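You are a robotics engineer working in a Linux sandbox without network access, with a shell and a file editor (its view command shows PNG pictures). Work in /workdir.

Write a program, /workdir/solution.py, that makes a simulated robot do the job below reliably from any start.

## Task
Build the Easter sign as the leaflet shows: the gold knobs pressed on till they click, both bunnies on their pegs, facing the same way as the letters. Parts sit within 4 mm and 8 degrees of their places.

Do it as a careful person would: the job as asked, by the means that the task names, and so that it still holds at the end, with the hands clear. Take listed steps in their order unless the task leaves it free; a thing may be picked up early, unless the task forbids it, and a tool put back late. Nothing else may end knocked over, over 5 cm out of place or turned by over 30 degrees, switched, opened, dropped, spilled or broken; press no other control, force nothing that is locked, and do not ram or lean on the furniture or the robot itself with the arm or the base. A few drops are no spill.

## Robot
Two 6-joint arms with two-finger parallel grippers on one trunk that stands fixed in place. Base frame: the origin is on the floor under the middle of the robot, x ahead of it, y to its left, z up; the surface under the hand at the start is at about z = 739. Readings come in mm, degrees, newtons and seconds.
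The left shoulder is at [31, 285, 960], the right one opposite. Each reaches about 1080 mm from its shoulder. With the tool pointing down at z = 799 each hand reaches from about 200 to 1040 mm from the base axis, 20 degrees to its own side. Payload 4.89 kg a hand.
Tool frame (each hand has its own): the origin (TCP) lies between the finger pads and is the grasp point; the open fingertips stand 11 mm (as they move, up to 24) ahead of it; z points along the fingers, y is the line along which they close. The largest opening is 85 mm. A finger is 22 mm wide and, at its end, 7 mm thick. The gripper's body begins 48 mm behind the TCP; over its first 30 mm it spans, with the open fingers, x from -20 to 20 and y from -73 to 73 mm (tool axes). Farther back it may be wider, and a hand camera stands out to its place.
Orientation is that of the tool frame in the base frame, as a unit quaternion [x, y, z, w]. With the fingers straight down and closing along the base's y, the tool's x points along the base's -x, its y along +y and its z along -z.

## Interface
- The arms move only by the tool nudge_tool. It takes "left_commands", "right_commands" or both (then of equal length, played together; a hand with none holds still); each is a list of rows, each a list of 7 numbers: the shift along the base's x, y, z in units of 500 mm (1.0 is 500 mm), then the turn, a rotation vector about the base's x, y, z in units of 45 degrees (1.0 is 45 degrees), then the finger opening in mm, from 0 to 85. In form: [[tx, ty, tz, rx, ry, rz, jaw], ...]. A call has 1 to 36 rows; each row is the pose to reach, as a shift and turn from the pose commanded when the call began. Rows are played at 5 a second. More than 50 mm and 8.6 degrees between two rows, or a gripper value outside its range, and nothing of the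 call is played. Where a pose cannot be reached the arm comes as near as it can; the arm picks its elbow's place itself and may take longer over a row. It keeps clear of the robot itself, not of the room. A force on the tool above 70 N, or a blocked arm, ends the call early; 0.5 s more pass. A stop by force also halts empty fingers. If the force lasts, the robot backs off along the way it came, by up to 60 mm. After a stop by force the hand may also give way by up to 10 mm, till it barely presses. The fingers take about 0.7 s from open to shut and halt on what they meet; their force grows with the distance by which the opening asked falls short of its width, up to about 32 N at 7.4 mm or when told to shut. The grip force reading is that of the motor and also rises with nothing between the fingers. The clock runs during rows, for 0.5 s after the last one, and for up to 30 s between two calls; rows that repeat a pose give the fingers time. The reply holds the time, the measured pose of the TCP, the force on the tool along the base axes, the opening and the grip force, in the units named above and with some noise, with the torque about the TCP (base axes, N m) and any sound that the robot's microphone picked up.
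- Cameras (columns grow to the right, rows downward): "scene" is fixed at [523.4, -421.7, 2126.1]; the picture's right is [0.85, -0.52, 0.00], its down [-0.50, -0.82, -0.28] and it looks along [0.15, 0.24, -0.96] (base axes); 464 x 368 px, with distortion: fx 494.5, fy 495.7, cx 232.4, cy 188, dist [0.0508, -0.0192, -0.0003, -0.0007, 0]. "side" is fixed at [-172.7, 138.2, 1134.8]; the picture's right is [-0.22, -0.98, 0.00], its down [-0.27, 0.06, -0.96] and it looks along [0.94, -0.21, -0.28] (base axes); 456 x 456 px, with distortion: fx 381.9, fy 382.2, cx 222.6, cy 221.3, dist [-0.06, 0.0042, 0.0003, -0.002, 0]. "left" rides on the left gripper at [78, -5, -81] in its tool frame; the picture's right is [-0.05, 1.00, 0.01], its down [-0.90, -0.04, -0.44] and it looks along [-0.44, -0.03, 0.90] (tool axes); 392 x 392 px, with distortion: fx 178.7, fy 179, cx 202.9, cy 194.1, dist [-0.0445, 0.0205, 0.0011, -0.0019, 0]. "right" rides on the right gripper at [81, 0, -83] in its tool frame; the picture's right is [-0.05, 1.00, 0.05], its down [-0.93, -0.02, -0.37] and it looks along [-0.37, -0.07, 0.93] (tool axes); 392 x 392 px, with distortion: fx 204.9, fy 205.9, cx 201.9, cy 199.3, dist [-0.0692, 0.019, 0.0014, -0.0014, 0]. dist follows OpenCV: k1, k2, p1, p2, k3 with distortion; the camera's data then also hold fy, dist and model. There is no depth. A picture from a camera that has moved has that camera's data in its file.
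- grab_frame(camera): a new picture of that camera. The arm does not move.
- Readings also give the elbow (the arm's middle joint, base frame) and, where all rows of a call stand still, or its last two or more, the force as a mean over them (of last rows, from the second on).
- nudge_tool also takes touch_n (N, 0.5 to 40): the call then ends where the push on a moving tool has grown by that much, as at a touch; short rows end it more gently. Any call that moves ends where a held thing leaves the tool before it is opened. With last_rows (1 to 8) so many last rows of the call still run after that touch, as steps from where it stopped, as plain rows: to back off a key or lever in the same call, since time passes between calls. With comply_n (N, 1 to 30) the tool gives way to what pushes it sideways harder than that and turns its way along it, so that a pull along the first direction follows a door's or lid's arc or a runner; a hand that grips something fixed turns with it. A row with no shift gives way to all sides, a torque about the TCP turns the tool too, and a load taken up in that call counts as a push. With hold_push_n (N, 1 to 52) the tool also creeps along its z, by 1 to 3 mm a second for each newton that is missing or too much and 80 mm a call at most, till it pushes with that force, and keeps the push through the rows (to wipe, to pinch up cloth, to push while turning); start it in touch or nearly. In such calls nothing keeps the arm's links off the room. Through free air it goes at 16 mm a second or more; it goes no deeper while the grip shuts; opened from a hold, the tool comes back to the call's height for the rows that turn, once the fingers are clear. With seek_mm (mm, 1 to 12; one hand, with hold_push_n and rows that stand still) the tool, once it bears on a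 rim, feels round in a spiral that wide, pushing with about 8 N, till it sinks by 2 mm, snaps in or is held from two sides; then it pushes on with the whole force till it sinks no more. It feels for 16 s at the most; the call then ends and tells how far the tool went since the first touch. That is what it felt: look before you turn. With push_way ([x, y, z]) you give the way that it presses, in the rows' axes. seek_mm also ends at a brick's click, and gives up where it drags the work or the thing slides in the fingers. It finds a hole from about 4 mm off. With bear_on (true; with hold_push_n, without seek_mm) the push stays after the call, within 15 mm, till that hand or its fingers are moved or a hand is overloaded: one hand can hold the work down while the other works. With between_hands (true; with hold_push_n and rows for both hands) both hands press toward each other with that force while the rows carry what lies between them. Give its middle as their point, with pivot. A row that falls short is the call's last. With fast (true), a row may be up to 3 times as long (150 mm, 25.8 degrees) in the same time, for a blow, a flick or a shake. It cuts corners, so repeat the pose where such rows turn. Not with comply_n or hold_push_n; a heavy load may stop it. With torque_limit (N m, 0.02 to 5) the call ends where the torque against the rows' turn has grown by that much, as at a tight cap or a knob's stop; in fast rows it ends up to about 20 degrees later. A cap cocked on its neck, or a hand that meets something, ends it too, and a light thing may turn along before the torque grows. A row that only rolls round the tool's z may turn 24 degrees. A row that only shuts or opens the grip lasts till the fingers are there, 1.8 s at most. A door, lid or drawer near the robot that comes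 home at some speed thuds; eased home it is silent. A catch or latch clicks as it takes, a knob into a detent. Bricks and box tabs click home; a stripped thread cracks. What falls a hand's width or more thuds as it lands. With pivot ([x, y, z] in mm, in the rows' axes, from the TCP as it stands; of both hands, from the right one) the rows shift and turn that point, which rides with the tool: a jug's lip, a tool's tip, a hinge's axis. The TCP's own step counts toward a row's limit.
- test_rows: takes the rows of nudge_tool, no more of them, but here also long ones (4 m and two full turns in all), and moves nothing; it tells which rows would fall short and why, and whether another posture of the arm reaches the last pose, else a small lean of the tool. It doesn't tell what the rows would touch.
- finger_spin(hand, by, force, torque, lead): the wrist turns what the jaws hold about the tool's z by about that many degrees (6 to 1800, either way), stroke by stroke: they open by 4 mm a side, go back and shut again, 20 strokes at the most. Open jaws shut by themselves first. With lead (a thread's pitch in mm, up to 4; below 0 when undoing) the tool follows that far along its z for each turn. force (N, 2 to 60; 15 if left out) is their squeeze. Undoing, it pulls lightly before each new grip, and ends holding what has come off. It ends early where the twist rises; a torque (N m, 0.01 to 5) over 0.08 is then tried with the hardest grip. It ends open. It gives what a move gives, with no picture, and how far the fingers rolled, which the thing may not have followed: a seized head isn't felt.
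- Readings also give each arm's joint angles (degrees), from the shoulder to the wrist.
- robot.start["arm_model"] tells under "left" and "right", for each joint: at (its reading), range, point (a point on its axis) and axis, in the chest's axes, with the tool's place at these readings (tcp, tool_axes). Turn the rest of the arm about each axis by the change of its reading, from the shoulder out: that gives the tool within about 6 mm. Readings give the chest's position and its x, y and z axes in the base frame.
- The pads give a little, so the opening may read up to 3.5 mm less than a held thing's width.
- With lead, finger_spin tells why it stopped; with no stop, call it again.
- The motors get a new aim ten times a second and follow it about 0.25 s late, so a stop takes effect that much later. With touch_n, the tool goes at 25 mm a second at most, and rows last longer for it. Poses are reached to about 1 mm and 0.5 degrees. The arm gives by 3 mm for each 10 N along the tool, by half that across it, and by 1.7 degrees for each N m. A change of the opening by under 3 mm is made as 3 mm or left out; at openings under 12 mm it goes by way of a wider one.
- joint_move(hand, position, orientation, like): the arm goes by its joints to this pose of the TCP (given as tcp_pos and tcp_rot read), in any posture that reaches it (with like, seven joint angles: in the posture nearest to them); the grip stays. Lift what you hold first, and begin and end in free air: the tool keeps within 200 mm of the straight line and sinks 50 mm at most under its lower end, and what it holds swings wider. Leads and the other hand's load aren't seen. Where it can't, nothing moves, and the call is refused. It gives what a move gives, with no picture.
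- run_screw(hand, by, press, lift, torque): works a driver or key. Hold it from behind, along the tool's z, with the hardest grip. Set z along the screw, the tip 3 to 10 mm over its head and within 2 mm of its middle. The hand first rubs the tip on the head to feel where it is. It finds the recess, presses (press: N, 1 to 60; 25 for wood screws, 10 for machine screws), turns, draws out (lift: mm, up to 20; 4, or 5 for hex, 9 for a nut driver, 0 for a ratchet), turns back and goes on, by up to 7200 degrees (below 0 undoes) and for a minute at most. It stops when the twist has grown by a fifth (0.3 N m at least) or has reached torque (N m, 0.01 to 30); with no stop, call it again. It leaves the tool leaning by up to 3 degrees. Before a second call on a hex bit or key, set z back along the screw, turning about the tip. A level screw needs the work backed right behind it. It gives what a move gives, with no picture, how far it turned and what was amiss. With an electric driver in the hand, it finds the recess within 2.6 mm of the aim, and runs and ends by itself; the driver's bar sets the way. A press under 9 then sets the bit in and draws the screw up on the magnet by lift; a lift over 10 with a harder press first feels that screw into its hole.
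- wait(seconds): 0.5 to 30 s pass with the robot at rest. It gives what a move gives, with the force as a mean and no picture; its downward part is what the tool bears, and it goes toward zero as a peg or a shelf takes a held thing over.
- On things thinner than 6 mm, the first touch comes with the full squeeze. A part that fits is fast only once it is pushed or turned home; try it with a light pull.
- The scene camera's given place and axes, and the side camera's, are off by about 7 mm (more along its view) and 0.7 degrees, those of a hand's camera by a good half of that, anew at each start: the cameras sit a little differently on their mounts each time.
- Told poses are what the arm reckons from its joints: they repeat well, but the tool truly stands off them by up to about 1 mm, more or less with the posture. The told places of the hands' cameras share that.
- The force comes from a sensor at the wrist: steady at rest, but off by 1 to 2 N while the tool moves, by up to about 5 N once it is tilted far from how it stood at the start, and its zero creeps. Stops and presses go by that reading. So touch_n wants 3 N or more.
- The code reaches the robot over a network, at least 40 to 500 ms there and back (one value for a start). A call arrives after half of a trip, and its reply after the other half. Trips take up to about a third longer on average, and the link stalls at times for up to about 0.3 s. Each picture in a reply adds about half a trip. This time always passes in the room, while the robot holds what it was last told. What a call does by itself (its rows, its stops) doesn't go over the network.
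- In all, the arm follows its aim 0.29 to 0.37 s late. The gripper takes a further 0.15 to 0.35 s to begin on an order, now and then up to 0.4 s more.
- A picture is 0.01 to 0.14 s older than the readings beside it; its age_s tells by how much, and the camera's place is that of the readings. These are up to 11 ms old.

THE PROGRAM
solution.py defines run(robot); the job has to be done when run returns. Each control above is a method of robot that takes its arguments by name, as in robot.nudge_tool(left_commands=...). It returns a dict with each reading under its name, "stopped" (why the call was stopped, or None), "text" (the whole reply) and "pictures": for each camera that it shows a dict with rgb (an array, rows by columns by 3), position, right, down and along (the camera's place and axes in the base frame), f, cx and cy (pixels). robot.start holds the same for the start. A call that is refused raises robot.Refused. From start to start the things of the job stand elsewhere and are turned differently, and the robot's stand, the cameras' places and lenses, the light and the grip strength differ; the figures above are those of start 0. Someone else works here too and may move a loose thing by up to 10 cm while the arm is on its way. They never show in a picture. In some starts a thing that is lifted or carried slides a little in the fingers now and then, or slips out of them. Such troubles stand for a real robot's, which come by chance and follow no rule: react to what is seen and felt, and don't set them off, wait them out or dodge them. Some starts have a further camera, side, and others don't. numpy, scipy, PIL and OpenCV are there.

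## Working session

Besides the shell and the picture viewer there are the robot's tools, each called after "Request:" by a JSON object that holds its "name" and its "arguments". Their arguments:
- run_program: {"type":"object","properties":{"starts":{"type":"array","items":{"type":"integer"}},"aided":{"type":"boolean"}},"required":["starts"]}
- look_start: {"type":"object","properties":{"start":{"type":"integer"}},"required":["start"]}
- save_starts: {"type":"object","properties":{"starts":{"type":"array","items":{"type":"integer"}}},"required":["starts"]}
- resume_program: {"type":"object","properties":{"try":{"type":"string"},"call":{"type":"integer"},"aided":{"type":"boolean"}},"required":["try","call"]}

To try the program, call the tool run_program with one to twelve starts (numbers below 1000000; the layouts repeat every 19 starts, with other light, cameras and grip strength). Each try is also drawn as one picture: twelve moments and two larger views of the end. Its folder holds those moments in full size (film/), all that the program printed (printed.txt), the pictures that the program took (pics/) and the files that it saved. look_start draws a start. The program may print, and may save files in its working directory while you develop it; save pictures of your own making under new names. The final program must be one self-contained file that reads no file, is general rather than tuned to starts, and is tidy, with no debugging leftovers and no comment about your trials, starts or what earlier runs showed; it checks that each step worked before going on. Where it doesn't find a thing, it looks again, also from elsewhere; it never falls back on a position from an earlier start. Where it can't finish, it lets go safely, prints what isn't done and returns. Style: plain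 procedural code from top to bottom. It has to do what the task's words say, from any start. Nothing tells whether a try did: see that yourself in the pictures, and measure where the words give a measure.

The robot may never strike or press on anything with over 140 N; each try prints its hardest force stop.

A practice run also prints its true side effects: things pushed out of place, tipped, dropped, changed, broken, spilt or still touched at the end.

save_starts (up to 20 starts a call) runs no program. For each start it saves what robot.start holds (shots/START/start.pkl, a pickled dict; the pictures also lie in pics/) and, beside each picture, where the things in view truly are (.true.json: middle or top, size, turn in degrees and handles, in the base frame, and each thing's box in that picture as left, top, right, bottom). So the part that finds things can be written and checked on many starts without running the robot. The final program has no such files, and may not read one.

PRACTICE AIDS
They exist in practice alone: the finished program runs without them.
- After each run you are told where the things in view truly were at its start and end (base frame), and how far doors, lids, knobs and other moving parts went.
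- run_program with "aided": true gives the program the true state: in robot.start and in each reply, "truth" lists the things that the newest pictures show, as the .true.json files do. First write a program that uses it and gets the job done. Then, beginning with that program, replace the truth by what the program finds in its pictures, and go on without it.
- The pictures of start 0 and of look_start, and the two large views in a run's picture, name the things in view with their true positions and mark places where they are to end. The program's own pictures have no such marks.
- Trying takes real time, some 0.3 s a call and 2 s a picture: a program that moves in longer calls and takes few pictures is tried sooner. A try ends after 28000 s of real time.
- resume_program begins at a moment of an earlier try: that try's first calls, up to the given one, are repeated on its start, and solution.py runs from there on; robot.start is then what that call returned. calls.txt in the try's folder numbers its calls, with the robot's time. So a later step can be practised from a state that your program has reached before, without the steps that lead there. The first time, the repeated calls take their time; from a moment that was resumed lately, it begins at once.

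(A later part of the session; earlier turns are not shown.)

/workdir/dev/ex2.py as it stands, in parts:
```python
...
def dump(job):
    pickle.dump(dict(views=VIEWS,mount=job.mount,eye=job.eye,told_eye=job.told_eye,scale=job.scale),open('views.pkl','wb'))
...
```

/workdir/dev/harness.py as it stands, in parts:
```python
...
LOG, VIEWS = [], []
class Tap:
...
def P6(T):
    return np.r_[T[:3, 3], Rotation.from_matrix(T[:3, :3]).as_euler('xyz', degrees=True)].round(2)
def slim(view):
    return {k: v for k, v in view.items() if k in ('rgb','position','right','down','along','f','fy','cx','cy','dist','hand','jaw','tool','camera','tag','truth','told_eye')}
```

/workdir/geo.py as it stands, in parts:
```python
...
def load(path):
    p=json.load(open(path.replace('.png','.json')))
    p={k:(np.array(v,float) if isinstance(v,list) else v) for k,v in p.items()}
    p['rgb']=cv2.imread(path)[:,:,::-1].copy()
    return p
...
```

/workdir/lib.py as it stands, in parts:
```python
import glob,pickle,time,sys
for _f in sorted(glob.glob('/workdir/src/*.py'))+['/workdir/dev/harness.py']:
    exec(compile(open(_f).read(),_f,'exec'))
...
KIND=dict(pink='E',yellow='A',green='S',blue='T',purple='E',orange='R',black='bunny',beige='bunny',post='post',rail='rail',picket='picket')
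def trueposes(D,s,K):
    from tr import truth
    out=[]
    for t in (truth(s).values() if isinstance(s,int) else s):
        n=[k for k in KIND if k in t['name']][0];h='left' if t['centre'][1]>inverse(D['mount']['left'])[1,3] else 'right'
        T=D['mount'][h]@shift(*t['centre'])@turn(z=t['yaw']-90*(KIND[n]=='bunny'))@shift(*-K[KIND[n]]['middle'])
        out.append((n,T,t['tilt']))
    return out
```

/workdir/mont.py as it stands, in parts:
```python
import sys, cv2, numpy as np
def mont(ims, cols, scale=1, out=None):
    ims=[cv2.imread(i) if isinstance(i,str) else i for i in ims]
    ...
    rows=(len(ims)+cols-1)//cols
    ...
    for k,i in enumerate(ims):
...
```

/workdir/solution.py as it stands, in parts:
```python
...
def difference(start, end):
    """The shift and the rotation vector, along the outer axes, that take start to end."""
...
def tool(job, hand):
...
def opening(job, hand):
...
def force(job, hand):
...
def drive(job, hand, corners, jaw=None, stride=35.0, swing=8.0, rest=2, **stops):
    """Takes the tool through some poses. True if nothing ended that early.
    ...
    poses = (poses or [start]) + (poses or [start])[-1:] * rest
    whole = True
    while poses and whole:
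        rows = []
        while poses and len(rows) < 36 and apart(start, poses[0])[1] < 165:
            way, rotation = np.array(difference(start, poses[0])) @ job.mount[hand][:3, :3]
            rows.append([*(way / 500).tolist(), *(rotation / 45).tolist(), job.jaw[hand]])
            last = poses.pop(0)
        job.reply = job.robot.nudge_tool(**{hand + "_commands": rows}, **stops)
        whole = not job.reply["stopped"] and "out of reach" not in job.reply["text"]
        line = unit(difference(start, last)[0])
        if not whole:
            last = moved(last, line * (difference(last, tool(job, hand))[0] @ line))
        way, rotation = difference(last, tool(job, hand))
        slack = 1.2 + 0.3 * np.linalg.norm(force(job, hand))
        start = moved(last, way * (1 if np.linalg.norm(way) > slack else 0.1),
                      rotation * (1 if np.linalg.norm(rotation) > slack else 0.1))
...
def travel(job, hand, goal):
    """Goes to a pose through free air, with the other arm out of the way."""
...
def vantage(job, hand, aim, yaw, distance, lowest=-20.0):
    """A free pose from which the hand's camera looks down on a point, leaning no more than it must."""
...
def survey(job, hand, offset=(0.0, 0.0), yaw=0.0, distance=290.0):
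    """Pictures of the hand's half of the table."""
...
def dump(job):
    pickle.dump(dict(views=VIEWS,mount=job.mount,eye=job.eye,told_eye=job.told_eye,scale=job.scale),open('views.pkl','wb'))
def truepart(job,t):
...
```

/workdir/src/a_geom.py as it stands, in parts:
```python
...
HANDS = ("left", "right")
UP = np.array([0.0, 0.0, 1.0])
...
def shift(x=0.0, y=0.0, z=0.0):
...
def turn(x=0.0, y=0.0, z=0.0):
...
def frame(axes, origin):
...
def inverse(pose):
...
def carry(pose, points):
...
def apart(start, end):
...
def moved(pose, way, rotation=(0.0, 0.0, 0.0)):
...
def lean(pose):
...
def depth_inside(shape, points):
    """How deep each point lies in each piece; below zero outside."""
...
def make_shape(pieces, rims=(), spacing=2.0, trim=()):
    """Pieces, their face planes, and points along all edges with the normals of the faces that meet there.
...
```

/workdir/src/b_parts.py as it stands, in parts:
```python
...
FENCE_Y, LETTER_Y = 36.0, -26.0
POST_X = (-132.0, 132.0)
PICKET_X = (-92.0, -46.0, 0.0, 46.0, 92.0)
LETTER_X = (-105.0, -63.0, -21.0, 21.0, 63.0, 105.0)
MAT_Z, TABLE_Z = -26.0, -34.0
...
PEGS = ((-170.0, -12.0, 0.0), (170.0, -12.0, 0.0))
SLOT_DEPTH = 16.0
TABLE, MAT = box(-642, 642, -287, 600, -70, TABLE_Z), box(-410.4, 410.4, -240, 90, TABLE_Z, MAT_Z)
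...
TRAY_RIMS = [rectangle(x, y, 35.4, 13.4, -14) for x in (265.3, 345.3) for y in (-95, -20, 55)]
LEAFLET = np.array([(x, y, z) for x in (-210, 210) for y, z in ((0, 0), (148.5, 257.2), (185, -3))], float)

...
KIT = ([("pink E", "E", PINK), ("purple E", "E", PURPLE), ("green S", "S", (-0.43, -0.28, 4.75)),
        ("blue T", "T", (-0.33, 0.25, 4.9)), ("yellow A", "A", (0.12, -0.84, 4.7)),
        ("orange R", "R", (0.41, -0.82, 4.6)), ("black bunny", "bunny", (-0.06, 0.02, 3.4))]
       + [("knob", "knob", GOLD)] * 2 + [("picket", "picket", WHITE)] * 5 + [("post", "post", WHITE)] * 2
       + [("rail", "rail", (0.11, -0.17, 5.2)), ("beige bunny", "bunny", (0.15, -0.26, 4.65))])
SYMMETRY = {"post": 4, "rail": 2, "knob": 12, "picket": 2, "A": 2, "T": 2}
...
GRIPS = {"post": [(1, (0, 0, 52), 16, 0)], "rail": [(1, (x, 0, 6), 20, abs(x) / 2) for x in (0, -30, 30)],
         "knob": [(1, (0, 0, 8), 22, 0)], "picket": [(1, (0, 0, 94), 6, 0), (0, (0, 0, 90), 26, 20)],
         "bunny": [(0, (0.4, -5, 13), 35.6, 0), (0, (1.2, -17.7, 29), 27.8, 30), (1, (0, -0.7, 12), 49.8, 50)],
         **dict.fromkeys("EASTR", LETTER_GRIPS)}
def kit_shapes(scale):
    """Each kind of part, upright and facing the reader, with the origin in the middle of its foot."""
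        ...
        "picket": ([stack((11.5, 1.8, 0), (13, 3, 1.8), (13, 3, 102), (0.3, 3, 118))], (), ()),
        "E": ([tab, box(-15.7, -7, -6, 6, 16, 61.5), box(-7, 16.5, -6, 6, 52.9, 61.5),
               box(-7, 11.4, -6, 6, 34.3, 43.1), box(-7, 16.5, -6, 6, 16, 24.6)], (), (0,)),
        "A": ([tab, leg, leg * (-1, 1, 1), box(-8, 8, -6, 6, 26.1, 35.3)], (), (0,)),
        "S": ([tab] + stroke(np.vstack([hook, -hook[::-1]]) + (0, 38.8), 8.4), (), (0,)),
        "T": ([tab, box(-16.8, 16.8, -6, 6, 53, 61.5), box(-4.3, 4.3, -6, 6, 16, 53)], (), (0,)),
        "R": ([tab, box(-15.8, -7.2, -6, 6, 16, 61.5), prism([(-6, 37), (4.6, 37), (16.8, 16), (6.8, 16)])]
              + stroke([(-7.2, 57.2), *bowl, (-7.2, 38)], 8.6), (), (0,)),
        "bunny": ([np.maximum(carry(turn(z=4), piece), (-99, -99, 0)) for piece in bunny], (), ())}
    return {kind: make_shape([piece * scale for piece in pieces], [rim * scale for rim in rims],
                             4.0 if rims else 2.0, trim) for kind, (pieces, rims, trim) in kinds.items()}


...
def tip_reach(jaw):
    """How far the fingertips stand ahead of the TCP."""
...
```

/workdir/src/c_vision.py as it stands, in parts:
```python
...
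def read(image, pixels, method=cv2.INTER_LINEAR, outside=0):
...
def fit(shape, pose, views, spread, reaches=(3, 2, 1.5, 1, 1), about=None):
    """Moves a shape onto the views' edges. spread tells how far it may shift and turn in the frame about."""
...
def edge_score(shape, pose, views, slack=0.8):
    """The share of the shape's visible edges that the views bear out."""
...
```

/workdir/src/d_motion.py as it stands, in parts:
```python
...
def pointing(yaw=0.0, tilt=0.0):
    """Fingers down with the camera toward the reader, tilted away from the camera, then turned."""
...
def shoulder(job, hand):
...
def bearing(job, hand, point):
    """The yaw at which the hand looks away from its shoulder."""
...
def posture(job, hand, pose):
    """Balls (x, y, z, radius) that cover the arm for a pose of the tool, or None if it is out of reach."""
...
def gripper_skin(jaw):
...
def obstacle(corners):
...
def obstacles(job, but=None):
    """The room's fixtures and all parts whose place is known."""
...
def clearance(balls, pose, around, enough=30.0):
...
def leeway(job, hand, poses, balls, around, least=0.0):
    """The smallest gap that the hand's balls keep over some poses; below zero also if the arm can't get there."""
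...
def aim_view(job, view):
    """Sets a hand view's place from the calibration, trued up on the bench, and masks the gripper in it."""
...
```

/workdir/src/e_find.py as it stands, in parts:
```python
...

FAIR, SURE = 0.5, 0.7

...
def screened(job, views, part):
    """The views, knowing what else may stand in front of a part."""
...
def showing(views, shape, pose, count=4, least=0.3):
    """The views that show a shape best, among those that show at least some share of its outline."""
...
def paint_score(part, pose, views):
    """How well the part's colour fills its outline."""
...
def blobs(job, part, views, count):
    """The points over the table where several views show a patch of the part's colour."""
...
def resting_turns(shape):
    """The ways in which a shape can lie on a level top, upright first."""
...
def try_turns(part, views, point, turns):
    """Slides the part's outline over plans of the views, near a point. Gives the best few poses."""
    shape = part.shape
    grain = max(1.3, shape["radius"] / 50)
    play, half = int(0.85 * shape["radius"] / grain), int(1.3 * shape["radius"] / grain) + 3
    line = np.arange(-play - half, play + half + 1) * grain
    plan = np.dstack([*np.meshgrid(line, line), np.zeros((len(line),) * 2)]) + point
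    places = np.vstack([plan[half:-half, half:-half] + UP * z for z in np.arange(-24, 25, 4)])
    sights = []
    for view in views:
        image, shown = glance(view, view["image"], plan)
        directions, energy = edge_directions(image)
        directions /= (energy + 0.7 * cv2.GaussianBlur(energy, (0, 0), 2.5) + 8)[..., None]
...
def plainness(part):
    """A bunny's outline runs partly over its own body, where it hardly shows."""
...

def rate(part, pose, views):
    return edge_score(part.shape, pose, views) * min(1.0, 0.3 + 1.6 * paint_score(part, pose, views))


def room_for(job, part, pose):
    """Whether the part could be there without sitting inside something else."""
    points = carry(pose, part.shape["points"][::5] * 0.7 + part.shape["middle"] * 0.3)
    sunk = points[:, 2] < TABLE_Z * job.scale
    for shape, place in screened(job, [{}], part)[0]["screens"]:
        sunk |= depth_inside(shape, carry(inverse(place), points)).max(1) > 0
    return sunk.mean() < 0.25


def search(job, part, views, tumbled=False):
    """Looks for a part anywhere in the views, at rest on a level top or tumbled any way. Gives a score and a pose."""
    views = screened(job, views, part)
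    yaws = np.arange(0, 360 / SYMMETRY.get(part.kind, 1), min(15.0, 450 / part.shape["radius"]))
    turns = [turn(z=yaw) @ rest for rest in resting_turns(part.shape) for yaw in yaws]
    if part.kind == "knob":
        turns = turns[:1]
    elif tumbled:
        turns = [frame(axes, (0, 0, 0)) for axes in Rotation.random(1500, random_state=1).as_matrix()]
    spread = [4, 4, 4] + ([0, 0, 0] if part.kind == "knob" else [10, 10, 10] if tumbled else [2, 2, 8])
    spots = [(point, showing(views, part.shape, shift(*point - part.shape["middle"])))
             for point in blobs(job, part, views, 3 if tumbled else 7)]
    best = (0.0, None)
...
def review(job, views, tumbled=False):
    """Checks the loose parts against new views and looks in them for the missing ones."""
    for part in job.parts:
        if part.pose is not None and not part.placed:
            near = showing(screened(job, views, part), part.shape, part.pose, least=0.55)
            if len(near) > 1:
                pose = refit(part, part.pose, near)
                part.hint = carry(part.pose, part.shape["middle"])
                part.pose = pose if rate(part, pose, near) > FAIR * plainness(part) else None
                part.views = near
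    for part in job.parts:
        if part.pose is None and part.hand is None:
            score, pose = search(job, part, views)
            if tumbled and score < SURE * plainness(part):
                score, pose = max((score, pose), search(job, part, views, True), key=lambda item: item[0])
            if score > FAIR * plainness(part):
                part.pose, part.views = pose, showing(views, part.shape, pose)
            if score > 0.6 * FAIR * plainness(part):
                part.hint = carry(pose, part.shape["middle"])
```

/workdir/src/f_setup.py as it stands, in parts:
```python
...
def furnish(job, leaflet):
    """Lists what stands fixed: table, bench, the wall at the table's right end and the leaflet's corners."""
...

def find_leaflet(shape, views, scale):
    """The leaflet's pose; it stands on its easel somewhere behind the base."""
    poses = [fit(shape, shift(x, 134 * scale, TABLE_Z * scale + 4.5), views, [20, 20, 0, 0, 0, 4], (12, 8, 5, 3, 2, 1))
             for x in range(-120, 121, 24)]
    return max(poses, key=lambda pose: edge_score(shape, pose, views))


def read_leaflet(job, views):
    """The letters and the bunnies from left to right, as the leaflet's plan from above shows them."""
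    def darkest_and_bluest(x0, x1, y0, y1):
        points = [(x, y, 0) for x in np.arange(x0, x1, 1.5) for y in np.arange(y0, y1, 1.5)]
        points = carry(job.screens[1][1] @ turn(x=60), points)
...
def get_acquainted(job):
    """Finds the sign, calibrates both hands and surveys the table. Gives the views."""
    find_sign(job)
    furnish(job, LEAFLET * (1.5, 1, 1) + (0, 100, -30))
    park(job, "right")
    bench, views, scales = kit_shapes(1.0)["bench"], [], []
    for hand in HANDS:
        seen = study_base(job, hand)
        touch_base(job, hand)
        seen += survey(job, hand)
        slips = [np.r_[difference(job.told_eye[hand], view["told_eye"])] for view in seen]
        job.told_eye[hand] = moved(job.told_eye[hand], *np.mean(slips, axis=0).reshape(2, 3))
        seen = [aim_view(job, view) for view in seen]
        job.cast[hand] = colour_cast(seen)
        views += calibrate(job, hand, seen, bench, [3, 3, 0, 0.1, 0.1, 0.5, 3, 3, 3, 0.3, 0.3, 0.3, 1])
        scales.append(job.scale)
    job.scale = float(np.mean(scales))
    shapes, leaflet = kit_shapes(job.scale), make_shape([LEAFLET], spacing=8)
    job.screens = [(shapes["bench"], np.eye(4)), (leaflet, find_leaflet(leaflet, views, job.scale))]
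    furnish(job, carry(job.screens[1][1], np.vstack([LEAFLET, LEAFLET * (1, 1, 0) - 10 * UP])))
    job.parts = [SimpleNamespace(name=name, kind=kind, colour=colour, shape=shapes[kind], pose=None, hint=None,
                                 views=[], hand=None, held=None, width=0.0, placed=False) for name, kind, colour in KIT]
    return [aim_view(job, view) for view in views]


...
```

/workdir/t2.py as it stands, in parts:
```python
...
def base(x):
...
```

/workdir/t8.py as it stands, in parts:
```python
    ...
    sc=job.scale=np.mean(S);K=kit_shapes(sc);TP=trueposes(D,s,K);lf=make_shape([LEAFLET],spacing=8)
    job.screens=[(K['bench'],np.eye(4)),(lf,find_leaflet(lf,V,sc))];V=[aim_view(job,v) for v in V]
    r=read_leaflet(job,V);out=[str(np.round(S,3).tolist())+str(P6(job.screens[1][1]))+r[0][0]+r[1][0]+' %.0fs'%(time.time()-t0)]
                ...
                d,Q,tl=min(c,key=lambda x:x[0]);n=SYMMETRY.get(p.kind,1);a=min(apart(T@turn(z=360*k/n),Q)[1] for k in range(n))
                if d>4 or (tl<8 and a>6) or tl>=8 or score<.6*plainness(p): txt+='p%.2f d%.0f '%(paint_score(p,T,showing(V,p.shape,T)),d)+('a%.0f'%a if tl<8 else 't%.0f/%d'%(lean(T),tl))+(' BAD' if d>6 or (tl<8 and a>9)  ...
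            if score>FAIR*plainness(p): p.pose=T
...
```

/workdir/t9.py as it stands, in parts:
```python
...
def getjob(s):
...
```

```bash
cd /workdir; export OMP_NUM_THREADS=1 OPENBLAS_NUM_THREADS=1; cat > ed.py <<'E'
def sub(f,a,b,n=1):
    p='/workdir/'+f if '/' in f else [x for x in __import__('glob').glob('/workdir/src/'+f+'*.py')][0]
    s=open(p).read()
    assert s.count(a)>=1,('missing',f,a[:60])
    assert n==0 or s.count(a)==n,('count',s.count(a),f,a[:60])
    open(p,'w').write(s.replace(a,b))
def func(f,name,text):
    import re,glob
    p=glob.glob('/workdir/src/'+f+'*.py')[0];s=open(p).read()
    m=re.search(r'^def '+name+r'\(.*?(?=^\n\n|\Z)',s,re.S|re.M);assert m,name
    open(p,'w').write(s[:m.start()]+text.strip('\n')+'\n'+s[m.end():] if text else s[:m.start()].rstrip('\n')+'\n'+s[m.end():])
E
python3 - <<'E'
from ed import *
func('f_','find_leaflet','''
def find_leaflet(shape, views, scale):
    """The leaflet's pose; it stands on its easel somewhere behind the base."""
    def best_of(guesses, reaches):
        poses = [fit(shape, guess, views, [20, 20, 0, 0, 0, 4], reaches) for guess in guesses]
        return max(poses, key=lambda pose: edge_score(shape, pose, views))

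    rough = best_of([shift(x, 134 * scale, TABLE_Z * scale + 4.5) for x in range(-120, 121, 24)], (12, 8, 5, 3, 2, 1))
    return best_of([shift(*rough[:3, 3]) @ shift(y=y) @ turn(z=yaw)
                    for y in range(-16, 17, 8) for yaw in range(-9, 10, 3)], (5, 3, 2, 1))
''')
sub('b_','''LEAFLET = np''','''SEATS = {"picket": [(-270.4, 57.5 - 45 * k, MAT_Z) for k in range(5)], "post": [(-355.8, y, MAT_Z) for y in (50, -15)]}
LEAFLET = np''')
sub('b_','[np.maximum(carry(turn(z=4), piece), (-99, -99, 0)) for piece in bunny]','[np.maximum(piece, (-99, -99, 0)) for piece in bunny]')
sub('b_','[(0, (0.4, -5, 13), 35.6, 0), (0, (1.2, -17.7, 29), 27.8, 30), (1, (0, -0.7, 12), 49.8, 50)]','[(0, (0, -5, 11.5), 35.6, 0), (0, (0, -17.7, 29), 27.8, 30), (1, (0, -0.7, 12), 47, 50)]')
sub('b_','SLOT_DEPTH = 16.0','SLOT_DEPTH, BUNNY_YAW = 16.0, 4.0')
sub('e_','FAIR, SURE = 0.5, 0.7','FAIR, SURE = 0.5, 0.62')
sub('e_','int(0.85 * shape["radius"] / grain)','int(shape["radius"] / grain)')
func('e_','search','''
def guesses(job, part, views, tumbled):
    """Poses worth a fit: in the part's holder, then at patches of its colour, upright first."""
    for seat in SEATS.get(part.kind, ()):
        pose = shift(*np.multiply(seat, job.scale))
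        yield [pose] * room_for(job, part, pose), showing(views, part.shape, pose)
    yaws = np.arange(0, 360 / SYMMETRY.get(part.kind, 1), min(15.0, 450 / part.shape["radius"]))
    turns = [turn(z=yaw) @ rest for rest in resting_turns(part.shape) for yaw in yaws]
    if part.kind == "knob":
        turns = turns[:1]
    elif tumbled:
        turns = [frame(axes, (0, 0, 0)) for axes in Rotation.random(1500, random_state=1).as_matrix()]
    spots = [(point, showing(views, part.shape, shift(*point - part.shape["middle"])))
             for point in blobs(job, part, views, 3 if tumbled else 7)]
    for some, (point, near) in itertools.product((turns[:len(yaws)], turns[len(yaws):]), spots):
        if len(near) > 1:
            yield try_turns(part, near[:3], point, some), near


def search(job, part, views, tumbled=False):
    """Looks for a part anywhere in the views, at rest on a level top or tumbled any way. Gives a score and a pose."""
    views = screened(job, views, part)
    spread = [4, 4, 4] + ([0, 0, 0] if part.kind == "knob" else [10, 10, 10] if tumbled else [2, 2, 8])
    best = (0.0, None)
    for poses, near in guesses(job, part, views, tumbled):
        for pose in poses if len(near) > 1 else ():
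            pose = fit(part.shape, fit(part.shape, pose, near, spread, (3, 2, 1.5)), near, spread, (1.5, 1, 1))
            score = rate(part, pose, showing(views, part.shape, pose, 5)) * room_for(job, part, pose)
            best = max(best, (score, pose), key=lambda item: item[0])
        if best[0] > SURE * plainness(part):
            break
    return best
''')
sub('e_','return sunk.mean() < 0.25','return bool(sunk.mean() < 0.25)')
sub('./lib.py',"t['yaw']-90*(KIND[n]=='bunny')","t['yaw']-86*(KIND[n]=='bunny')")
E
time (python3 t8.py 1 5 0 15 2 > o1.txt & python3 t8.py 4 9 18 8 7 > o2.txt; wait); cat o1.txt o2.txt
```

```text
1 [0.972, 0.973][-26.14 128.59 -28.57   0.     0.    -2.06]pink Eblack bunny 6s|pink 0.73 |purp 0.77 |gree 0.71 |blue 0.76 |yell 0.72 |oran 0.81 p0.66 d1 t91/90 5s|blac 0.49 |knob 0.84 |knob 0.88 |pick 0.69 |pick 0.70 |pick 0.72 |pick 0.64 |pick 0.73 |post 0.70 |post 0.68 |rail 0.33 p0.29 d303 a86 BAD 26s|beig 0.53  5s 53s
5 [0.996, 0.996][-16.41 126.19 -29.35   0.     0.    -3.61]pink Eblack bunny 6s|pink 0.69 |purp 0.72 |gree 0.69 p0.84 d1 t92/92 5s|blue 0.78 |yell 0.73 p0.80 d1 t90/90 5s|oran 0.78 |blac 0.52 |knob 0.89 |knob 0.87 |pick 0.70 |pick 0.73 |pick 0.64 |pick 0.68 |pick 0.73 |post 0.69 |post 0.70 |rail 0.71 |beig 0.53  32s
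0 [0.933, 0.933][ 19.98 134.94 -27.22   0.     0.     0.05]pink Eblack bunny 7s|pink 0.75 |purp 0.72 |gree 0.71 |blue 0.79 |yell 0.77 |oran 0.66 |blac 0.60 |knob 0.90 |knob 0.89 |pick 0.77 |pick 0.78 |pick 0.79 |pick 0.80 |pick 0.84 |post 0.74 |post 0.74 |rail 0.87 |beig 0.57  21s
15 [0.93, 0.931][-68.76 128.99 -27.14   0.     0.    -5.67]pink Eblack bunny 6s|pink 0.82 p0.99 d1 t90/90 5s|purp 0.85 p0.97 d1 t90/90 5s|gree 0.63 |blue 0.79 |yell 0.79 |oran 0.78 |blac 0.58 |knob 0.84 |knob 0.86 |pick 0.73 |pick 0.78 |pick 0.78 |pick 0.76 |pick 0.76 |post 0.69 |post 0.70 |rail 0.83 |beig 0.50  31s
2 [0.946, 0.947][ 13.44 125.5  -27.67   0.     0.    -0.54]pink Eblack bunny 7s|pink 0.67 |purp 0.61  12s|gree 0.64 |blue 0.63 |yell 0.72 |oran 0.65 |blac 0.58 |knob 0.81 |knob 0.83 |pick 0.79 |pick 0.79 |pick 0.77 |pick 0.81 |pick 0.84 |post 0.77 |post 0.78 |rail 0.77 |beig 0.37 p0.63 d4 t3/17 19s 50s
4 [0.964, 0.966][-48.99 129.22 -28.32   0.     0.     3.67]pink Eblack bunny 6s|pink 0.68 |purp 0.68 |gree 0.69 |blue 0.67 |yell 0.74 |oran 0.70 p0.85 d1 t91/91 5s|blac 0.48 |knob 0.86 |knob 0.89 |pick 0.62 |pick 0.76 |pick 0.74 |pick 0.76 |pick 0.74 |post 0.66 |post 0.67 |rail 0.78 |beig 0.53  26s
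9 [0.939, 0.939][ 72.81 126.78 -27.43   0.     0.    -0.15]pink Eblack bunny 6s|pink 0.61  12s|purp 0.62  12s|gree 0.59 p0.99 d1 a0 10s|blue 0.68 |yell 0.70 |oran 0.73 p0.59 d1 t90/90 5s|blac 0.52 |knob 0.83 |knob 0.77 |pick 0.70 |pick 0.72 |pick 0.77 |pick 0.79 |pick 0.76 |post 0.71 |post 0.64 |rail 0.76 |beig 0.58  61s
18 [0.996, 0.996][ -9.51 121.46 -29.36   0.     0.     1.67]pink Eblack bunny 7s|pink 0.76 |purp 0.77 |gree 0.71 |blue 0.83 p0.96 d2 t90/90|yell 0.79 |oran 0.81 |blac 0.56 |knob 0.89 |knob 0.85 |pick 0.73 |pick 0.69 |pick 0.71 |pick 0.63 |pick 0.77 |post 0.72 |post 0.69 |rail 0.82 |beig 0.55  28s
8 [0.951, 0.952][-44.42 127.55 -27.84   0.     0.     6.3 ]pink Eblack bunny 7s|pink 0.69 p0.95 d1 t90/90 5s|purp 0.65 |gree 0.51 p0.99 d3 a5 13s|blue 0.74 |yell 0.78 |oran 0.64 |blac 0.62 |knob 0.89 |knob 0.83 |pick 0.71 |pick 0.75 |pick 0.74 |pick 0.74 |pick 0.79 |post 0.75 |post 0.75 |rail 0.77 |beig 0.59  38s
7 [0.974, 0.971][-12.86 135.02 -28.56   0.     0.    -0.22]pink Eblack bunny 7s|pink 0.76 |purp 0.75 p0.90 d1 t90/91 5s|gree 0.67 |blue 0.76 |yell 0.75 |oran 0.74 |blac 0.50 |knob 0.88 |knob 0.86 |pick 0.74 |pick 0.77 |pick 0.77 |pick 0.74 |pick 0.78 |post 0.74 |post 0.75 |rail 0.81 |beig 0.57  25s
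real	3m8.213s
user	6m4.247s
sys	0m0.711s
```

```bash
cd /workdir; export OMP_NUM_THREADS=1 OPENBLAS_NUM_THREADS=1
python3 - <<'E'
from ed import *
sub('b_','''SEATS = {"picket": [(-270.4, 57.5 - 45 * k, MAT_Z) for k in range(5)], "post": [(-355.8, y, MAT_Z) for y in (50, -15)]}''',
'''SEATS = {"picket": [(-270.4, 57.5 - 45 * k, MAT_Z) for k in range(5)],
         "post": [(-355.8, 50, MAT_Z), (-355.8, -15, MAT_Z)], "rail": [(0, -120, -14)]}''')
sub('e_','''    for seat in SEATS.get(part.kind, ()):
        pose = shift(*np.multiply(seat, job.scale))
        yield [pose] * room_for(job, part, pose), showing(views, part.shape, pose)
''','''    seats = [shift(*np.multiply(seat, job.scale)) for seat in SEATS.get(part.kind, ())]
    seats = [pose for pose in seats if room_for(job, part, pose)]
    for pose in seats:
        yield [pose], showing(views, part.shape, pose)
''')
sub('e_','''    spots = [(point, showing(views, part.shape, shift(*point - part.shape["middle"])))
             for point in blobs(job, part, views, 3 if tumbled else 7)]
''','''    points = [carry(pose, part.shape["middle"]) for pose in seats] + list(blobs(job, part, views, 3 if tumbled else 7))
    spots = [(point, showing(views, part.shape, shift(*point - part.shape["middle"]))) for point in points]
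''')
func('e_','refit','')
func('e_','rate','''
def rate(part, pose, views):
    """From 0 to about 1, how well the views bear out a pose. A bunny's outline hardly shows against its own body."""
    edges = edge_score(part.shape, pose, views) / (0.72 if part.kind == "bunny" else 1.0)
    return edges * min(1.0, 0.3 + 1.6 * paint_score(part, pose, views))


def refit(part, pose, views):
    """Fits a part near a pose, also from poses that look much the same. Gives a score and the pose."""
    def fitted(guess):
        spread = [3, 3, 3] + ([0, 0, 0] if part.kind == "knob" else [2, 2, 4])
        guess = fit(part.shape, guess, views, spread, (4, 3, 2, 1.5, 1, 1))
        return rate(part, guess, views), guess

    best = fitted(pose)
    turns = [turn(z=180)] if part.kind in ("E", "S", "R") else []
    if part.kind == "bunny" or (best[0] < SURE and part.kind != "knob"):
        turns += [turn(*axis * angle) for axis in np.eye(3) for angle in (-15, 15)]
    middle = shift(*part.shape["middle"])
    for rotation in turns:
        other = fitted(best[1] @ middle @ rotation @ inverse(middle))
        if other[0] > best[0] + 0.02:
            best = other
    return best
''')
func('e_','plainness','')
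sub('e_',' * plainness(part)','',0)
sub('e_','''                pose = refit(part, part.pose, near)
                part.hint = carry(part.pose, part.shape["middle"])
                part.pose = pose if rate(part, pose, near) > FAIR else None
                part.views = near
''','''                part.hint, part.views = carry(part.pose, part.shape["middle"]), near
                score, pose = refit(part, part.pose, near)
                part.pose = pose if score > FAIR else None
''')
sub('./t8.py','*plainness(p)','',0)
E
cat > src/g_plan.py <<'E'


# ---------------------------------------------------------------- choosing a grasp

def list_grasps(kind, shape, scale):
    """Poses of the tool in a part's frame, the widths between the pads, and costs that grow as the hold gets poor."""
    grasps = []
    for axis, point, width, cost in GRIPS[kind]:
        width, across = width * scale, np.eye(3)[axis]
        pads = [(x, side * (width / 2 - 1), tip_reach(width) - z)
                for side in (-1, 1) for x in range(-10, 11, 2) for z in range(1, 24, 2)]
        for angle, bite, aside in itertools.product(range(0, 360, 15), np.arange(9, -10, -1.5), (0, -6, 6)):
            ahead = turn(*across * angle)[:3, (axis + 1) % 3]
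            pose = frame(np.c_[np.cross(across, ahead), across, ahead], np.multiply(point, scale))
            pose = pose @ shift(aside, 0, bite - tip_reach(width))
            area = 4 * (depth_inside(shape, carry(pose, pads)).max(1) > 0).reshape(2, -1).sum(1).min()
            if area >= 20 and (bite > 3 or kind not in ("knob", "bunny")):
                grasps += [(pose @ turn(z=roll), width, cost + 9 - bite + abs(aside) + 1000 / area) for roll in (0, 180)]
    return [np.array(column) for column in zip(*grasps)]


def strain(job, hand, part, pose):
    """For each grasp on the part at a pose, a cost for the arm's posture."""
    grasps, widths, _ = job.grasps[part.kind]
    tools = pose @ grasps
    tilt = np.degrees(np.arccos(np.clip(-tools[:, 2, 2], -1, 1)))
    wrist = np.linalg.norm((tools[:, :3, 3] - 242 * tools[:, :3, 2] - shoulder(job, hand))[:, :2], axis=1)
    roll = tools[:, :3, 1] @ pointing(bearing(job, hand, pose[:3, 3]))[:3, 1]
    crossing = max(0.0, pose[0, 3] * (1 if hand == "left" else -1))
    cost = (tilt / 4 + tilt ** 2 / 150 + 2 * (1 - roll) + 60 * np.maximum(-roll - 0.7, 0) + crossing / 20
            + np.maximum(abs(wrist - 570) - 190, 0) / 5)
    tips = tools[:, 2, 3] + np.vectorize(tip_reach)(widths) * tools[:, 2, 2] - 11 * abs(tools[:, 2, 0])
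    floor = carry(pose, part.shape["corners"])[:, 2].min()
    return np.where((tilt < 78) & (abs(tools[:, 2, 1]) < 0.5) & (tips > floor + 0.7), cost, np.inf)


def finger_room(job, hand, pose, width, around):
    """The opening that leaves the fingers most room on their way down to a pose, and a cost for a tight fit."""
    best, choice = 0.7, None
    for margin in (10, 6, 4, 2.5):
        jaw = min(85, round(width + 2 * margin))
        if margin > best and leeway(job, hand, [pose], gripper_skin(jaw), around) > 0:
            gap = leeway(job, hand, [moved(pose, rise * UP) for rise in (6, 20, 45)], gripper_skin(jaw), around, best)
            if min(gap, 6) > best:
                best, choice = min(gap, 6), jaw
    return choice, 2.5 * (6 - best) ** 2 if choice else np.inf


def best_move(job, part, start, ends, hands=HANDS):
    """The cheapest way to take a part from a pose to one of some others with one grasp, or None."""
    count = SYMMETRY.get(part.kind, 1)
    stations = [[pose @ turn(z=360 * k / count) for pose in poses for k in range(count)] for poses in ([start], ends)]
    grasps, widths, hold = job.grasps[part.kind]
    costs = [np.array([[strain(job, hand, part, pose) for hand in hands] for pose in poses]) for poses in stations]
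    total = hold + costs[0].min(0) + costs[1].min(0)
    around, jaws = obstacles(job, but=part), {}
    hulls = [[obstacle(carry(pose, part.shape["bulk"])) for pose in poses] for poses in stations]
    while np.isfinite(total.min()):
        h, g = np.unravel_index(total.argmin(), total.shape)
        keys = [(end, costs[end][:, h, g].argmin(), h, g) for end in (0, 1)]
        untried = [key for key in keys if key not in jaws]
        if not untried:
            return SimpleNamespace(cost=total[h, g], hand=hands[h], grasp=grasps[g], width=widths[g],
                                   start=stations[0][keys[0][1]], end=stations[1][keys[1][1]],
                                   jaws=[jaws[key] for key in keys])
        end, k = untried[0][:2]
        jaws[untried[0]], extra = finger_room(job, hands[h], stations[end][k] @ grasps[g], widths[g],
                                              around + [hulls[end][k]])
        costs[end][k, h, g] += extra
        total[h, g] = hold[g] + costs[0][:, h, g].min() + costs[1][:, h, g].min()
    return None


def set_downs(job, part, rest, yaws):
    """Poses of the part on the clearest spots of the mat, in front of the base."""
    around = [thing for thing in obstacles(job, but=part) if thing[2][2] > MAT_Z * job.scale + 1]
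    spots = [shift(*np.multiply((x, y, MAT_Z), job.scale)) for x in range(-300, 301, 30) for y in (-200, -170)]
    spots.sort(key=lambda spot: abs(spot[0, 3] - part.pose[0, 3] / 2) / 30
               - clearance(np.array([[0, 0, 5, 0]]), spot, around, 60))
    spots = [spots[0], next(spot for spot in spots if apart(spot, spots[0])[0] > 100)]
    corners = carry(rest, part.shape["corners"])
    centred = moved(rest, -np.r_[carry(rest, part.shape["middle"])[:2], corners[:, 2].min()])
    return [spot @ turn(z=yaw) @ centred for spot in spots for yaw in yaws]


def plan(job, part, goal, hands=HANDS):
    """The next move for a part: to its goal, else onto its foot on the mat, else to the mat as it lies."""
    best = best_move(job, part, part.pose, [goal], hands)
    if best:
        best.final = True
    top = part.pose[:3, 2]
    toward_reader = turn(z=-90 - np.degrees(np.arctan2(top[1], top[0]))) @ part.pose
    detours = [(60, np.eye(4), range(0, 360 // SYMMETRY.get(part.kind, 1), 30))] * (part.kind != "picket")
    for extra, rest, yaws in detours + [(150, toward_reader, (-30, 0, 30))] * (lean(part.pose) > 45):
        if best is None or best.cost > extra:
            move = best_move(job, part, part.pose, set_downs(job, part, rest, yaws), hands)
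            if move and (best is None or move.cost + extra < best.cost):
                best, move.cost, move.final = move, move.cost + extra, False
    return best
E
cat > t10.py <<'E'
# cache worlds for planner tests
from t9 import *
for s in map(int,sys.argv[1:]):
    job,D,V=getjob(s);sc=job.scale;K=kit_shapes(sc);lf=make_shape([LEAFLET],spacing=8)
    job.screens=[(K['bench'],np.eye(4)),(lf,find_leaflet(lf,V,sc))];V=[aim_view(job,v) for v in V]
    furnish(job, carry(job.screens[1][1], np.vstack([LEAFLET, LEAFLET * (1, 1, 0) - 10 * UP])))
    job.parts=[SimpleNamespace(name=n,kind=k,colour=c,shape=K[k],pose=None,hand=None,placed=False) for n,k,c in KIT]
    review(job,V)
    for p in job.parts:
        if p.pose is not None:
            r=refit(p,p.pose,screened(job,p.views,p))
            if apart(r[1],p.pose)[1]>4: print(s,p.name,round(r[0],2),P6(p.pose),P6(r[1]))
            p.pose=r[1]
        p.views=[]
    print(s,'missing',[p.name for p in job.parts if p.pose is None]);pickle.dump(job,open(f'v/job{s}.pkl','wb'))
E
cat > t11.py <<'E'
from lib import *
def goals(job):
    s=job.scale;G=[('post',x,FENCE_Y,-16) for x in POST_X]+[('rail',0,FENCE_Y,53)]+[('knob',x,FENCE_Y,61) for x in POST_X]+[('picket',x,FENCE_Y,-16) for x in PICKET_X]
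    G+=[(n,x,LETTER_Y,-16) for n,x in zip(['pink E','yellow A','green S','blue T','purple E','orange R'],LETTER_X)]+[('black bunny',*PEGS[0]),('beige bunny',*PEGS[1])]
    return [(n,shift(x*s,y*s,z*s)) for n,x,y,z in G]
if __name__=='__main__':
  for s in map(int,sys.argv[1:]):
    job=pickle.load(open(f'v/job{s}.pkl','rb'));t=time.time();K=kit_shapes(job.scale)
    job.grasps={k:list_grasps(k,K[k],job.scale) for k in GRIPS};out=['%d %.0fs'%(s,time.time()-t)]
    for n,G in goals(job):
        p=[p for p in job.parts if p.name==n and not p.placed][0];o=n[:4];t=time.time()
        for k in range(4):
            m=plan(job,p,G)
            if m is None: o+=' NONE';break
            o+=' %s%.0f'%(m.hand[0],m.cost)
            if m.cost>25: o+='(w%.0f t%.0f,%.0f j%d,%d)'%(m.width,180-lean(m.start@m.grasp),180-lean(m.end@m.grasp),*m.jaws)
            p.pose=m.end
            if m.final: break
        p.pose=G;p.placed=True;out.append(o+(' %.0fs'%(time.time()-t) if time.time()-t>3 else ''))
    print('|'.join(out))
E
time (python3 t10.py 1 5 0 15 2 > o1.txt & python3 t10.py 4 9 18 8 7 > o2.txt; wait); cat o1.txt o2.txt; time (python3 t11.py 1 5 0 15 2 > o1.txt & python3 t11.py 4 9 18 8 7 > o2.txt; wait); cat o1.txt o2.txt
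```

```text
1 missing []
5 rail 0.79 [ -11.21 -144.13  -17.08    3.42   -3.23  173.69] [ -10.9  -143.21  -16.88   -2.74   -3.23  173.85]
5 missing []
0 missing []
15 missing []
2 beige bunny 0.7 [ 403.48 -125.67  -29.1    -2.14    1.69   18.6 ] [ 400.96 -123.86  -26.76    0.43   15.21    4.24]
2 missing []
4 missing []
9 missing []
18 missing []
8 missing []
7 missing []
1 6s|post l3|post l33(w16 t0,0 j36,36)|rail l21|knob l19|knob r32(w21 t0,0 j41,41)|pick l6|pick l7|pick l12|pick l19|pick l27(w6 t3,0 j26,26)|pink r36(w12 t1,0 j32,24)|yell r46(w12 t2,0 j32,32)|gree r45(w12 t0,0 j32,32)|blue r17|purp r15|oran r210(w33 t1,1 j53,53) l160(w33 t31,60 j53,53) r19|blac l11|beig r9
5 6s|post l8|post r47(w16 t15,15 j36,36)|rail r16|knob r29(w22 t0,0 j42,42)|knob r19|pick l15|pick l20|pick l25(w6 t3,0 j26,26)|pick r22|pick r18|pink r14|yell r198(w61 t1,1 j81,81) r157(w34 t30,60 j54,54) l10|gree r146(w12 t32,60 j24,32) r10|blue r7|purp r9|oran r7|blac r21|beig r20
0 6s|post l4|post l46(w15 t15,15 j35,35)|rail r36(w19 t3,0 j39,39)|knob l19|knob r43(w21 t0,0 j41,41)|pick l5|pick l12|pick l18|pick l28(w6 t16,15 j26,26)|pick l37(w6 t15,15 j26,26)|pink r148(w32 t30,30 j44,52) r24|yell r20|gree r203(w11 t45,45 j31,31) r16|blue r149(w32 t30,30 j52,52) r17|purp r29(w11 t0,0 j31,31)|oran r31(w11 t2,0 j31,31)|blac l11|beig r40(w33 t1,0 j53,45)
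15 6s|post l17|post l61(w15 t29,30 j35,35)|rail r40(w19 t1,0 j39,39)|knob r69(w20 t15,15 j40,40)|knob r46(w20 t0,0 j40,40)|pick l30(w6 t15,15 j26,26)|pick l29(w6 t2,0 j26,26)|pick l36(w6 t15,15 j26,26)|pick l43(w6 t15,15 j26,26)|pick r59(w6 t15,15 j26,26)|pink NONE|yell r53(w11 t15,15 j31,31)|gree r44(w11 t2,0 j31,31)|blue r26(w11 t0,0 j31,31)|purp r226(w32 t1,1 j44,52) r176(w32 t30,60 j52,52) r17|oran r15|blac l12|beig r15
2 6s|post l4|post l32(w15 t15,15 j35,35)|rail l26(w19 t2,0 j39,39)|knob l35(w21 t0,0 j41,41)|knob l49(w21 t0,0 j41,41)|pick l10|pick l13|pick l17|pick l23|pick l30(w6 t2,0 j26,26)|pink r75(w11 t16,15 j31,23)|yell l42(w11 t15,15 j31,31)|gree r102(w11 t0,0 j31,23)|blue r30(w11 t0,0 j31,31)|purp r49(w11 t2,0 j31,23)|oran r22|blac l8|beig l172(w34 t62,60 j54,46)
4 6s|post l3|post l18|rail l15|knob l19|knob r19|pick l6|pick l5|pick l5|pick l7|pick l12|pink r12|yell r11|gree r10|blue r8|purp r9|oran r148(w12 t16,75 j32,32) r8|blac l24|beig r11
9 6s|post l3|post l31(w15 t0,0 j35,35)|rail l20|knob l19|knob r26(w21 t0,0 j41,41)|pick l5|pick l5|pick l10|pick l18|pick l26(w6 t3,0 j26,26)|pink r27(w11 t1,0 j31,23)|yell r25|gree r14|blue r9|purp r16|oran r203(w32 t15,15 j52,52) r165(w32 t60,30 j52,52) r8|blac l38(w33 t0,0 j53,45)|beig r27(w33 t0,0 j53,45)
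18 6s|post l3|post l36(w16 t0,0 j36,36)|rail l24|knob l19|knob r38(w22 t15,15 j42,42)|pick l6|pick l9|pick l14|pick l22|pick l30(w6 t2,0 j26,26)|pink r37(w12 t0,0 j24,24)|yell r31(w12 t1,0 j32,24)|gree r49(w12 t0,0 j32,32)|blue NONE|purp r19|oran r39(w12 t15,15 j32,32)|blac l8|beig r30(w35 t15,15 j55,55)
8 6s|post l9|post r36(w15 t15,15 j35,35)|rail r15|knob l28(w21 t0,0 j33,41)|knob r29(w21 t0,0 j41,41)|pick l15|pick l20|pick r18|pick r18|pick r18|pink r196(w58 t1,1 j70,78) r166(w32 t60,30 j52,52) l9|yell r11|gree r11|blue r6|purp r8|oran r8|blac l22|beig r11
7 6s|post l3|post l30(w16 t0,0 j36,36)|rail l20|knob l24|knob r19|pick l6|pick l6|pick l9|pick l17|pick l24|pink r22|yell r14|gree r9|blue r49(w12 t15,15 j32,32)|purp r151(w12 t15,75 j32,32) r9|oran r10|blac l11|beig l45(w35 t1,0 j55,47)
real	3m8.569s
user	6m0.457s
sys	0m0.736s

real	0m53.404s
user	1m33.969s
sys	0m0.176s
```

```bash
cd /workdir; export OMP_NUM_THREADS=1 OPENBLAS_NUM_THREADS=1
cat > src/h_handle.py <<'E'


# ---------------------------------------------------------------- looking after parts

def middle_of(part):
    return carry(part.pose, part.shape["middle"])


def look_closely(job, point, hand=None, yaws=(-55, 55), distance=150.0):
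    """Pictures of a point from different sides."""
    hand = hand or HANDS[int(point[0] > 0)]
    views = []
    for yaw in yaws:
        pose = vantage(job, hand, point, yaw, distance, 0.45)
        if pose is not None:
            travel(job, hand, pose)
            if job.jaw[hand] < 85:
                drive(job, hand, [], jaw=85, rest=0)
            views.append(photograph(job, hand))
    return views


def look_at(job, part, hand=None):
    """Close pictures of a part; of a long one, from end to end."""
    if part.kind == "rail":
        return [view for x, yaw in ((-100, -30), (0, 0), (100, 30))
                for view in look_closely(job, carry(part.pose, (x, 0, 4)), hand, [yaw])]
    return look_closely(job, middle_of(part), hand)


def missing(job):
    return [part for part in job.parts if part.pose is None and part.hand is None]


def find_missing(job):
    """Looks for lost parts where they were last glimpsed, then over the whole table from new angles."""
    for k, (offset, yaw) in enumerate((((0, 0), 0), ((70, 60), 50), ((-40, -50), -50))):
        for part in missing(job):
            if part.pose is None and part.hint is not None:
                review(job, look_closely(job, part.hint, None, (yaw - 70, yaw, yaw + 70), 190), tumbled=k > 0)
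        if missing(job):
            review(job, [view for hand in HANDS for view in survey(job, hand, offset, yaw)], tumbled=k > 0)


def locate(job, part, hand=None):
    """Measures a part from close by. True if it is about where it was thought to be."""
    before = part.pose
    review(job, look_at(job, part, hand))
    found = part.pose is not None and apart(before, part.pose)[0] < 15
    find_missing(job)
    return found


def still_there(job, part, hand):
    """Whether one more picture shows the part unmoved."""
    views = showing(screened(job, [photograph(job, hand)], part), part.shape, part.pose, least=0.2)
    pose = fit(part.shape, part.pose, views, [0.5] * 6)
    print("   still", len(views), round(rate(part, pose, views), 2), np.round(apart(pose, part.pose), 1))  # DEV
    return not views or rate(part, pose, views) > 0.7 * FAIR


# ---------------------------------------------------------------- picking and putting

def let_go(job, hand, jaw):
    """Opens the fingers and draws them straight up."""
    drive(job, hand, [], jaw=jaw, rest=0)
    for part in job.parts:
        if part.hand == hand:
            part.pose, part.hand = tool(job, hand) @ part.held, None
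    drive(job, hand, [moved(job.mount[hand] @ job.aim[hand], 60 * UP)], stride=12, rest=0)


def pick(job, part, move):
    """Takes a part and lifts it clear. True if it is in the hand."""
    hand, pose = move.hand, move.start @ move.grasp
    above = carry(part.pose, part.shape["corners"])[:, 2].max() + 45 - pose[2, 3]
    drive(job, hand, [], jaw=move.jaws[0], rest=0)
    travel(job, hand, moved(pose, above * UP))
    if not still_there(job, part, hand):
        return False
    if not drive(job, hand, [pose], stride=5, touch_n=6):
        drive(job, hand, [moved(pose, UP * (tool(job, hand)[2, 3] + 1.2 - pose[2, 3]))], stride=5)
    if tool(job, hand)[2, 3] > pose[2, 3] + 4 or not still_there(job, part, hand):
        let_go(job, hand, move.jaws[0])
        return False
    drive(job, hand, [], jaw=0, rest=0)
    print("   gap", round(opening(job, hand) - move.width, 1), force(job, hand), P6(inverse(pose) @ tool(job, hand)))  # DEV
    if not max(2, move.width - 5) < opening(job, hand) < move.width + 3:
        let_go(job, hand, move.jaws[0])
        return False
    way, rotation = difference(np.eye(4), inverse(tool(job, hand)) @ pose)
    part.held = shift(way[0], 0, way[2]) @ turn(y=rotation[1]) @ inverse(move.grasp)
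    part.hint, part.pose, part.hand, part.width = middle_of(part), None, hand, opening(job, hand)
    drive(job, hand, [moved(pose, 45 * UP)], stride=6)
    return holding(job, part)


def holding(job, part):
    return abs(opening(job, part.hand) - part.width) < 3


def put(job, part, move):
    hand = part.hand
    entry = {"rail": 18, "knob": 10, "picket": 77, "bunny": 12}.get(part.kind, 16) * job.scale * move.final

    def over(height):
        return moved(move.end @ inverse(part.held), height * UP)

    dev_hold(job, part, "lifted")  # DEV
    travel(job, hand, over(entry + 22))
    dev_hold(job, part, "over")  # DEV
    drive(job, hand, [over(entry + 5)], stride=6)
    dev_hold(job, part, "hover")  # DEV
    drive(job, hand, [over(-6)], stride=3, touch_n=8 if move.final else 4)
    print("   short", P6(inverse(move.end) @ tool(job, hand) @ part.held), force(job, hand))  # DEV
    if move.final and tool(job, hand)[2, 3] < over(entry - 3)[2, 3]:
        drive(job, hand, [over(-15)], stride=1.5, touch_n=35 if part.kind == "knob" else 12)
        print("   short", P6(inverse(move.end) @ tool(job, hand) @ part.held), force(job, hand))  # DEV
    dev_hold(job, part, "in")  # DEV
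    let_go(job, hand, move.jaws[1])
E
cat > src/i_run.py <<'E'


# ---------------------------------------------------------------- the job

def off_goal(part, goal):
    """How far a part's middle is from its place, and how far it is turned from it."""
    count = 360 if part.kind == "knob" else SYMMETRY.get(part.kind, 1)
    return (np.linalg.norm(middle_of(part) - carry(goal, part.shape["middle"])),
            min(apart(part.pose @ turn(z=360 * k / count), goal)[1] for k in range(count)))


def install(job, name, goal):
    for _ in range(4):
        loose = [part for part in job.parts if part.name == name and not part.placed and part.pose is not None]
        if not loose:
            return False
        part = min(loose, key=lambda part: apart(part.pose, goal)[0])
        move = plan(job, part, goal)
        if not locate(job, part, move and move.hand):
            continue
        move = plan(job, part, goal, (move.hand,) if move else HANDS)
        if move is None:
            return False
        print(name, move.hand, round(move.cost), P6(part.pose), "#", len(LOG))  # DEV
        if pick(job, part, move):
            put(job, part, move)
            if move.final:
                locate(job, part, move.hand)
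                print("   =>", P6(inverse(move.end) @ part.pose))  # DEV
                part.placed = True
                return True
    return False


def run(robot):
    job = new_job(robot)
    views = get_acquainted(job)
    letters, bunnies = read_leaflet(job, views)
    review(job, views)
    find_missing(job)
    tasks = ([("post", x, FENCE_Y, -16) for x in POST_X] + [("rail", 0, FENCE_Y, 53)]
             + [("knob", x, FENCE_Y, 61) for x in POST_X] + [("picket", x, FENCE_Y, -16) for x in PICKET_X]
             + [(name, x, LETTER_Y, -16) for name, x in zip(letters, LETTER_X)]
             + [(name, *peg) for name, peg in zip(bunnies, PEGS)])
    for name, *place in tasks:
        goal = shift(*np.multiply(place, job.scale)) @ turn(z=BUNNY_YAW * ("bunny" in name))
        if not install(job, name, goal):
            print("not done:", name)
E
python3 - <<'E'
from ed import *
sub('f_','''    job.parts = [SimpleNamespace(''','''    job.grasps = {kind: list_grasps(kind, shapes[kind], job.scale) for kind in GRIPS}
    job.parts = [SimpleNamespace(''')
E
cat > dev/tail.py <<'E'

_run, _new_job, _photograph = run, new_job, photograph
JOB = []
def new_job(robot):
    JOB.append(_new_job(robot)); return JOB[0]
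def photograph(job, hand):
    v = _photograph(job, hand); s = slim(v); s.update(call=len(LOG) - 1, tag='', truth=job.robot.truth,
        parts=[(p.name, p.kind, p.pose, p.hand, p.held) for p in job.parts]); VIEWS.append(s); return v
def dev_hold(job, part, tag):
    v = photograph(job, part.hand); VIEWS[-1]['tag'] = tag; screened(job, [v], part)
    about = v['tool'] @ shift(z=15); P = v['tool'] @ part.held
    Q = fit(part.shape, P, [v], [1.5, 0.3, 1.5, 0.3, 1.0, 0.3], about=about)
    if tag == 'hover': print('   hold', round(edge_score(part.shape, P, [v]), 2), round(edge_score(part.shape, Q, [v]), 2), P6(inverse(about) @ Q @ inverse(P) @ about))
def run(robot):
    t0 = time.time()
    try: _run(Tap(robot))
    except Exception: print(traceback.format_exc())
    job = JOB[0]; print('END calls', len(LOG), 'pics', len(VIEWS), 'robot time', job.reply['time_s'], 'real', round(time.time() - t0))
    pickle.dump(dict(views=VIEWS, mount=job.stand, eye=job.eye, told_eye=job.told_eye, scale=job.scale, cast=job.cast, fixtures=job.fixtures,
        leaflet=job.screens and job.screens[1][1], texts=[(n, {k: v for k, v in kw.items() if 'commands' not in k}, r['text']) for n, kw, r in LOG]), open('views.pkl', 'wb'))
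E
cat > build.py <<'E'
import glob,sys
s=''.join(open(f).read() for f in sorted(glob.glob('/workdir/src/*.py')))
if 'final' in sys.argv: s=''.join(l for l in s.splitlines(True) if '# DEV' not in l)
else: s+=open('/workdir/dev/harness.py').read()+open('/workdir/dev/tail.py').read()+''.join(open('/workdir/dev/'+f).read() for f in sys.argv[1:])
compile(s,'solution.py','exec');open('/workdir/solution.py','w').write(s);print(len(s.splitlines()),'lines')
E
cat >> dev/harness.py <<'E'
E
python3 - <<'E'
s=open('/workdir/dev/tail.py').read()
s=s.replace("JOB = []\n","JOB = []\nimport builtins\ndef print(*a):\n    with open('log.txt', 'a') as f: builtins.print(*a, file=f)\n    if str(a[0]).startswith(('END', 'Trace', 'Not done', 'not done')): builtins.print(*a)\n")
open('/workdir/dev/tail.py','w').write(s)
E
python3 build.py
```

```text
1414 lines
```

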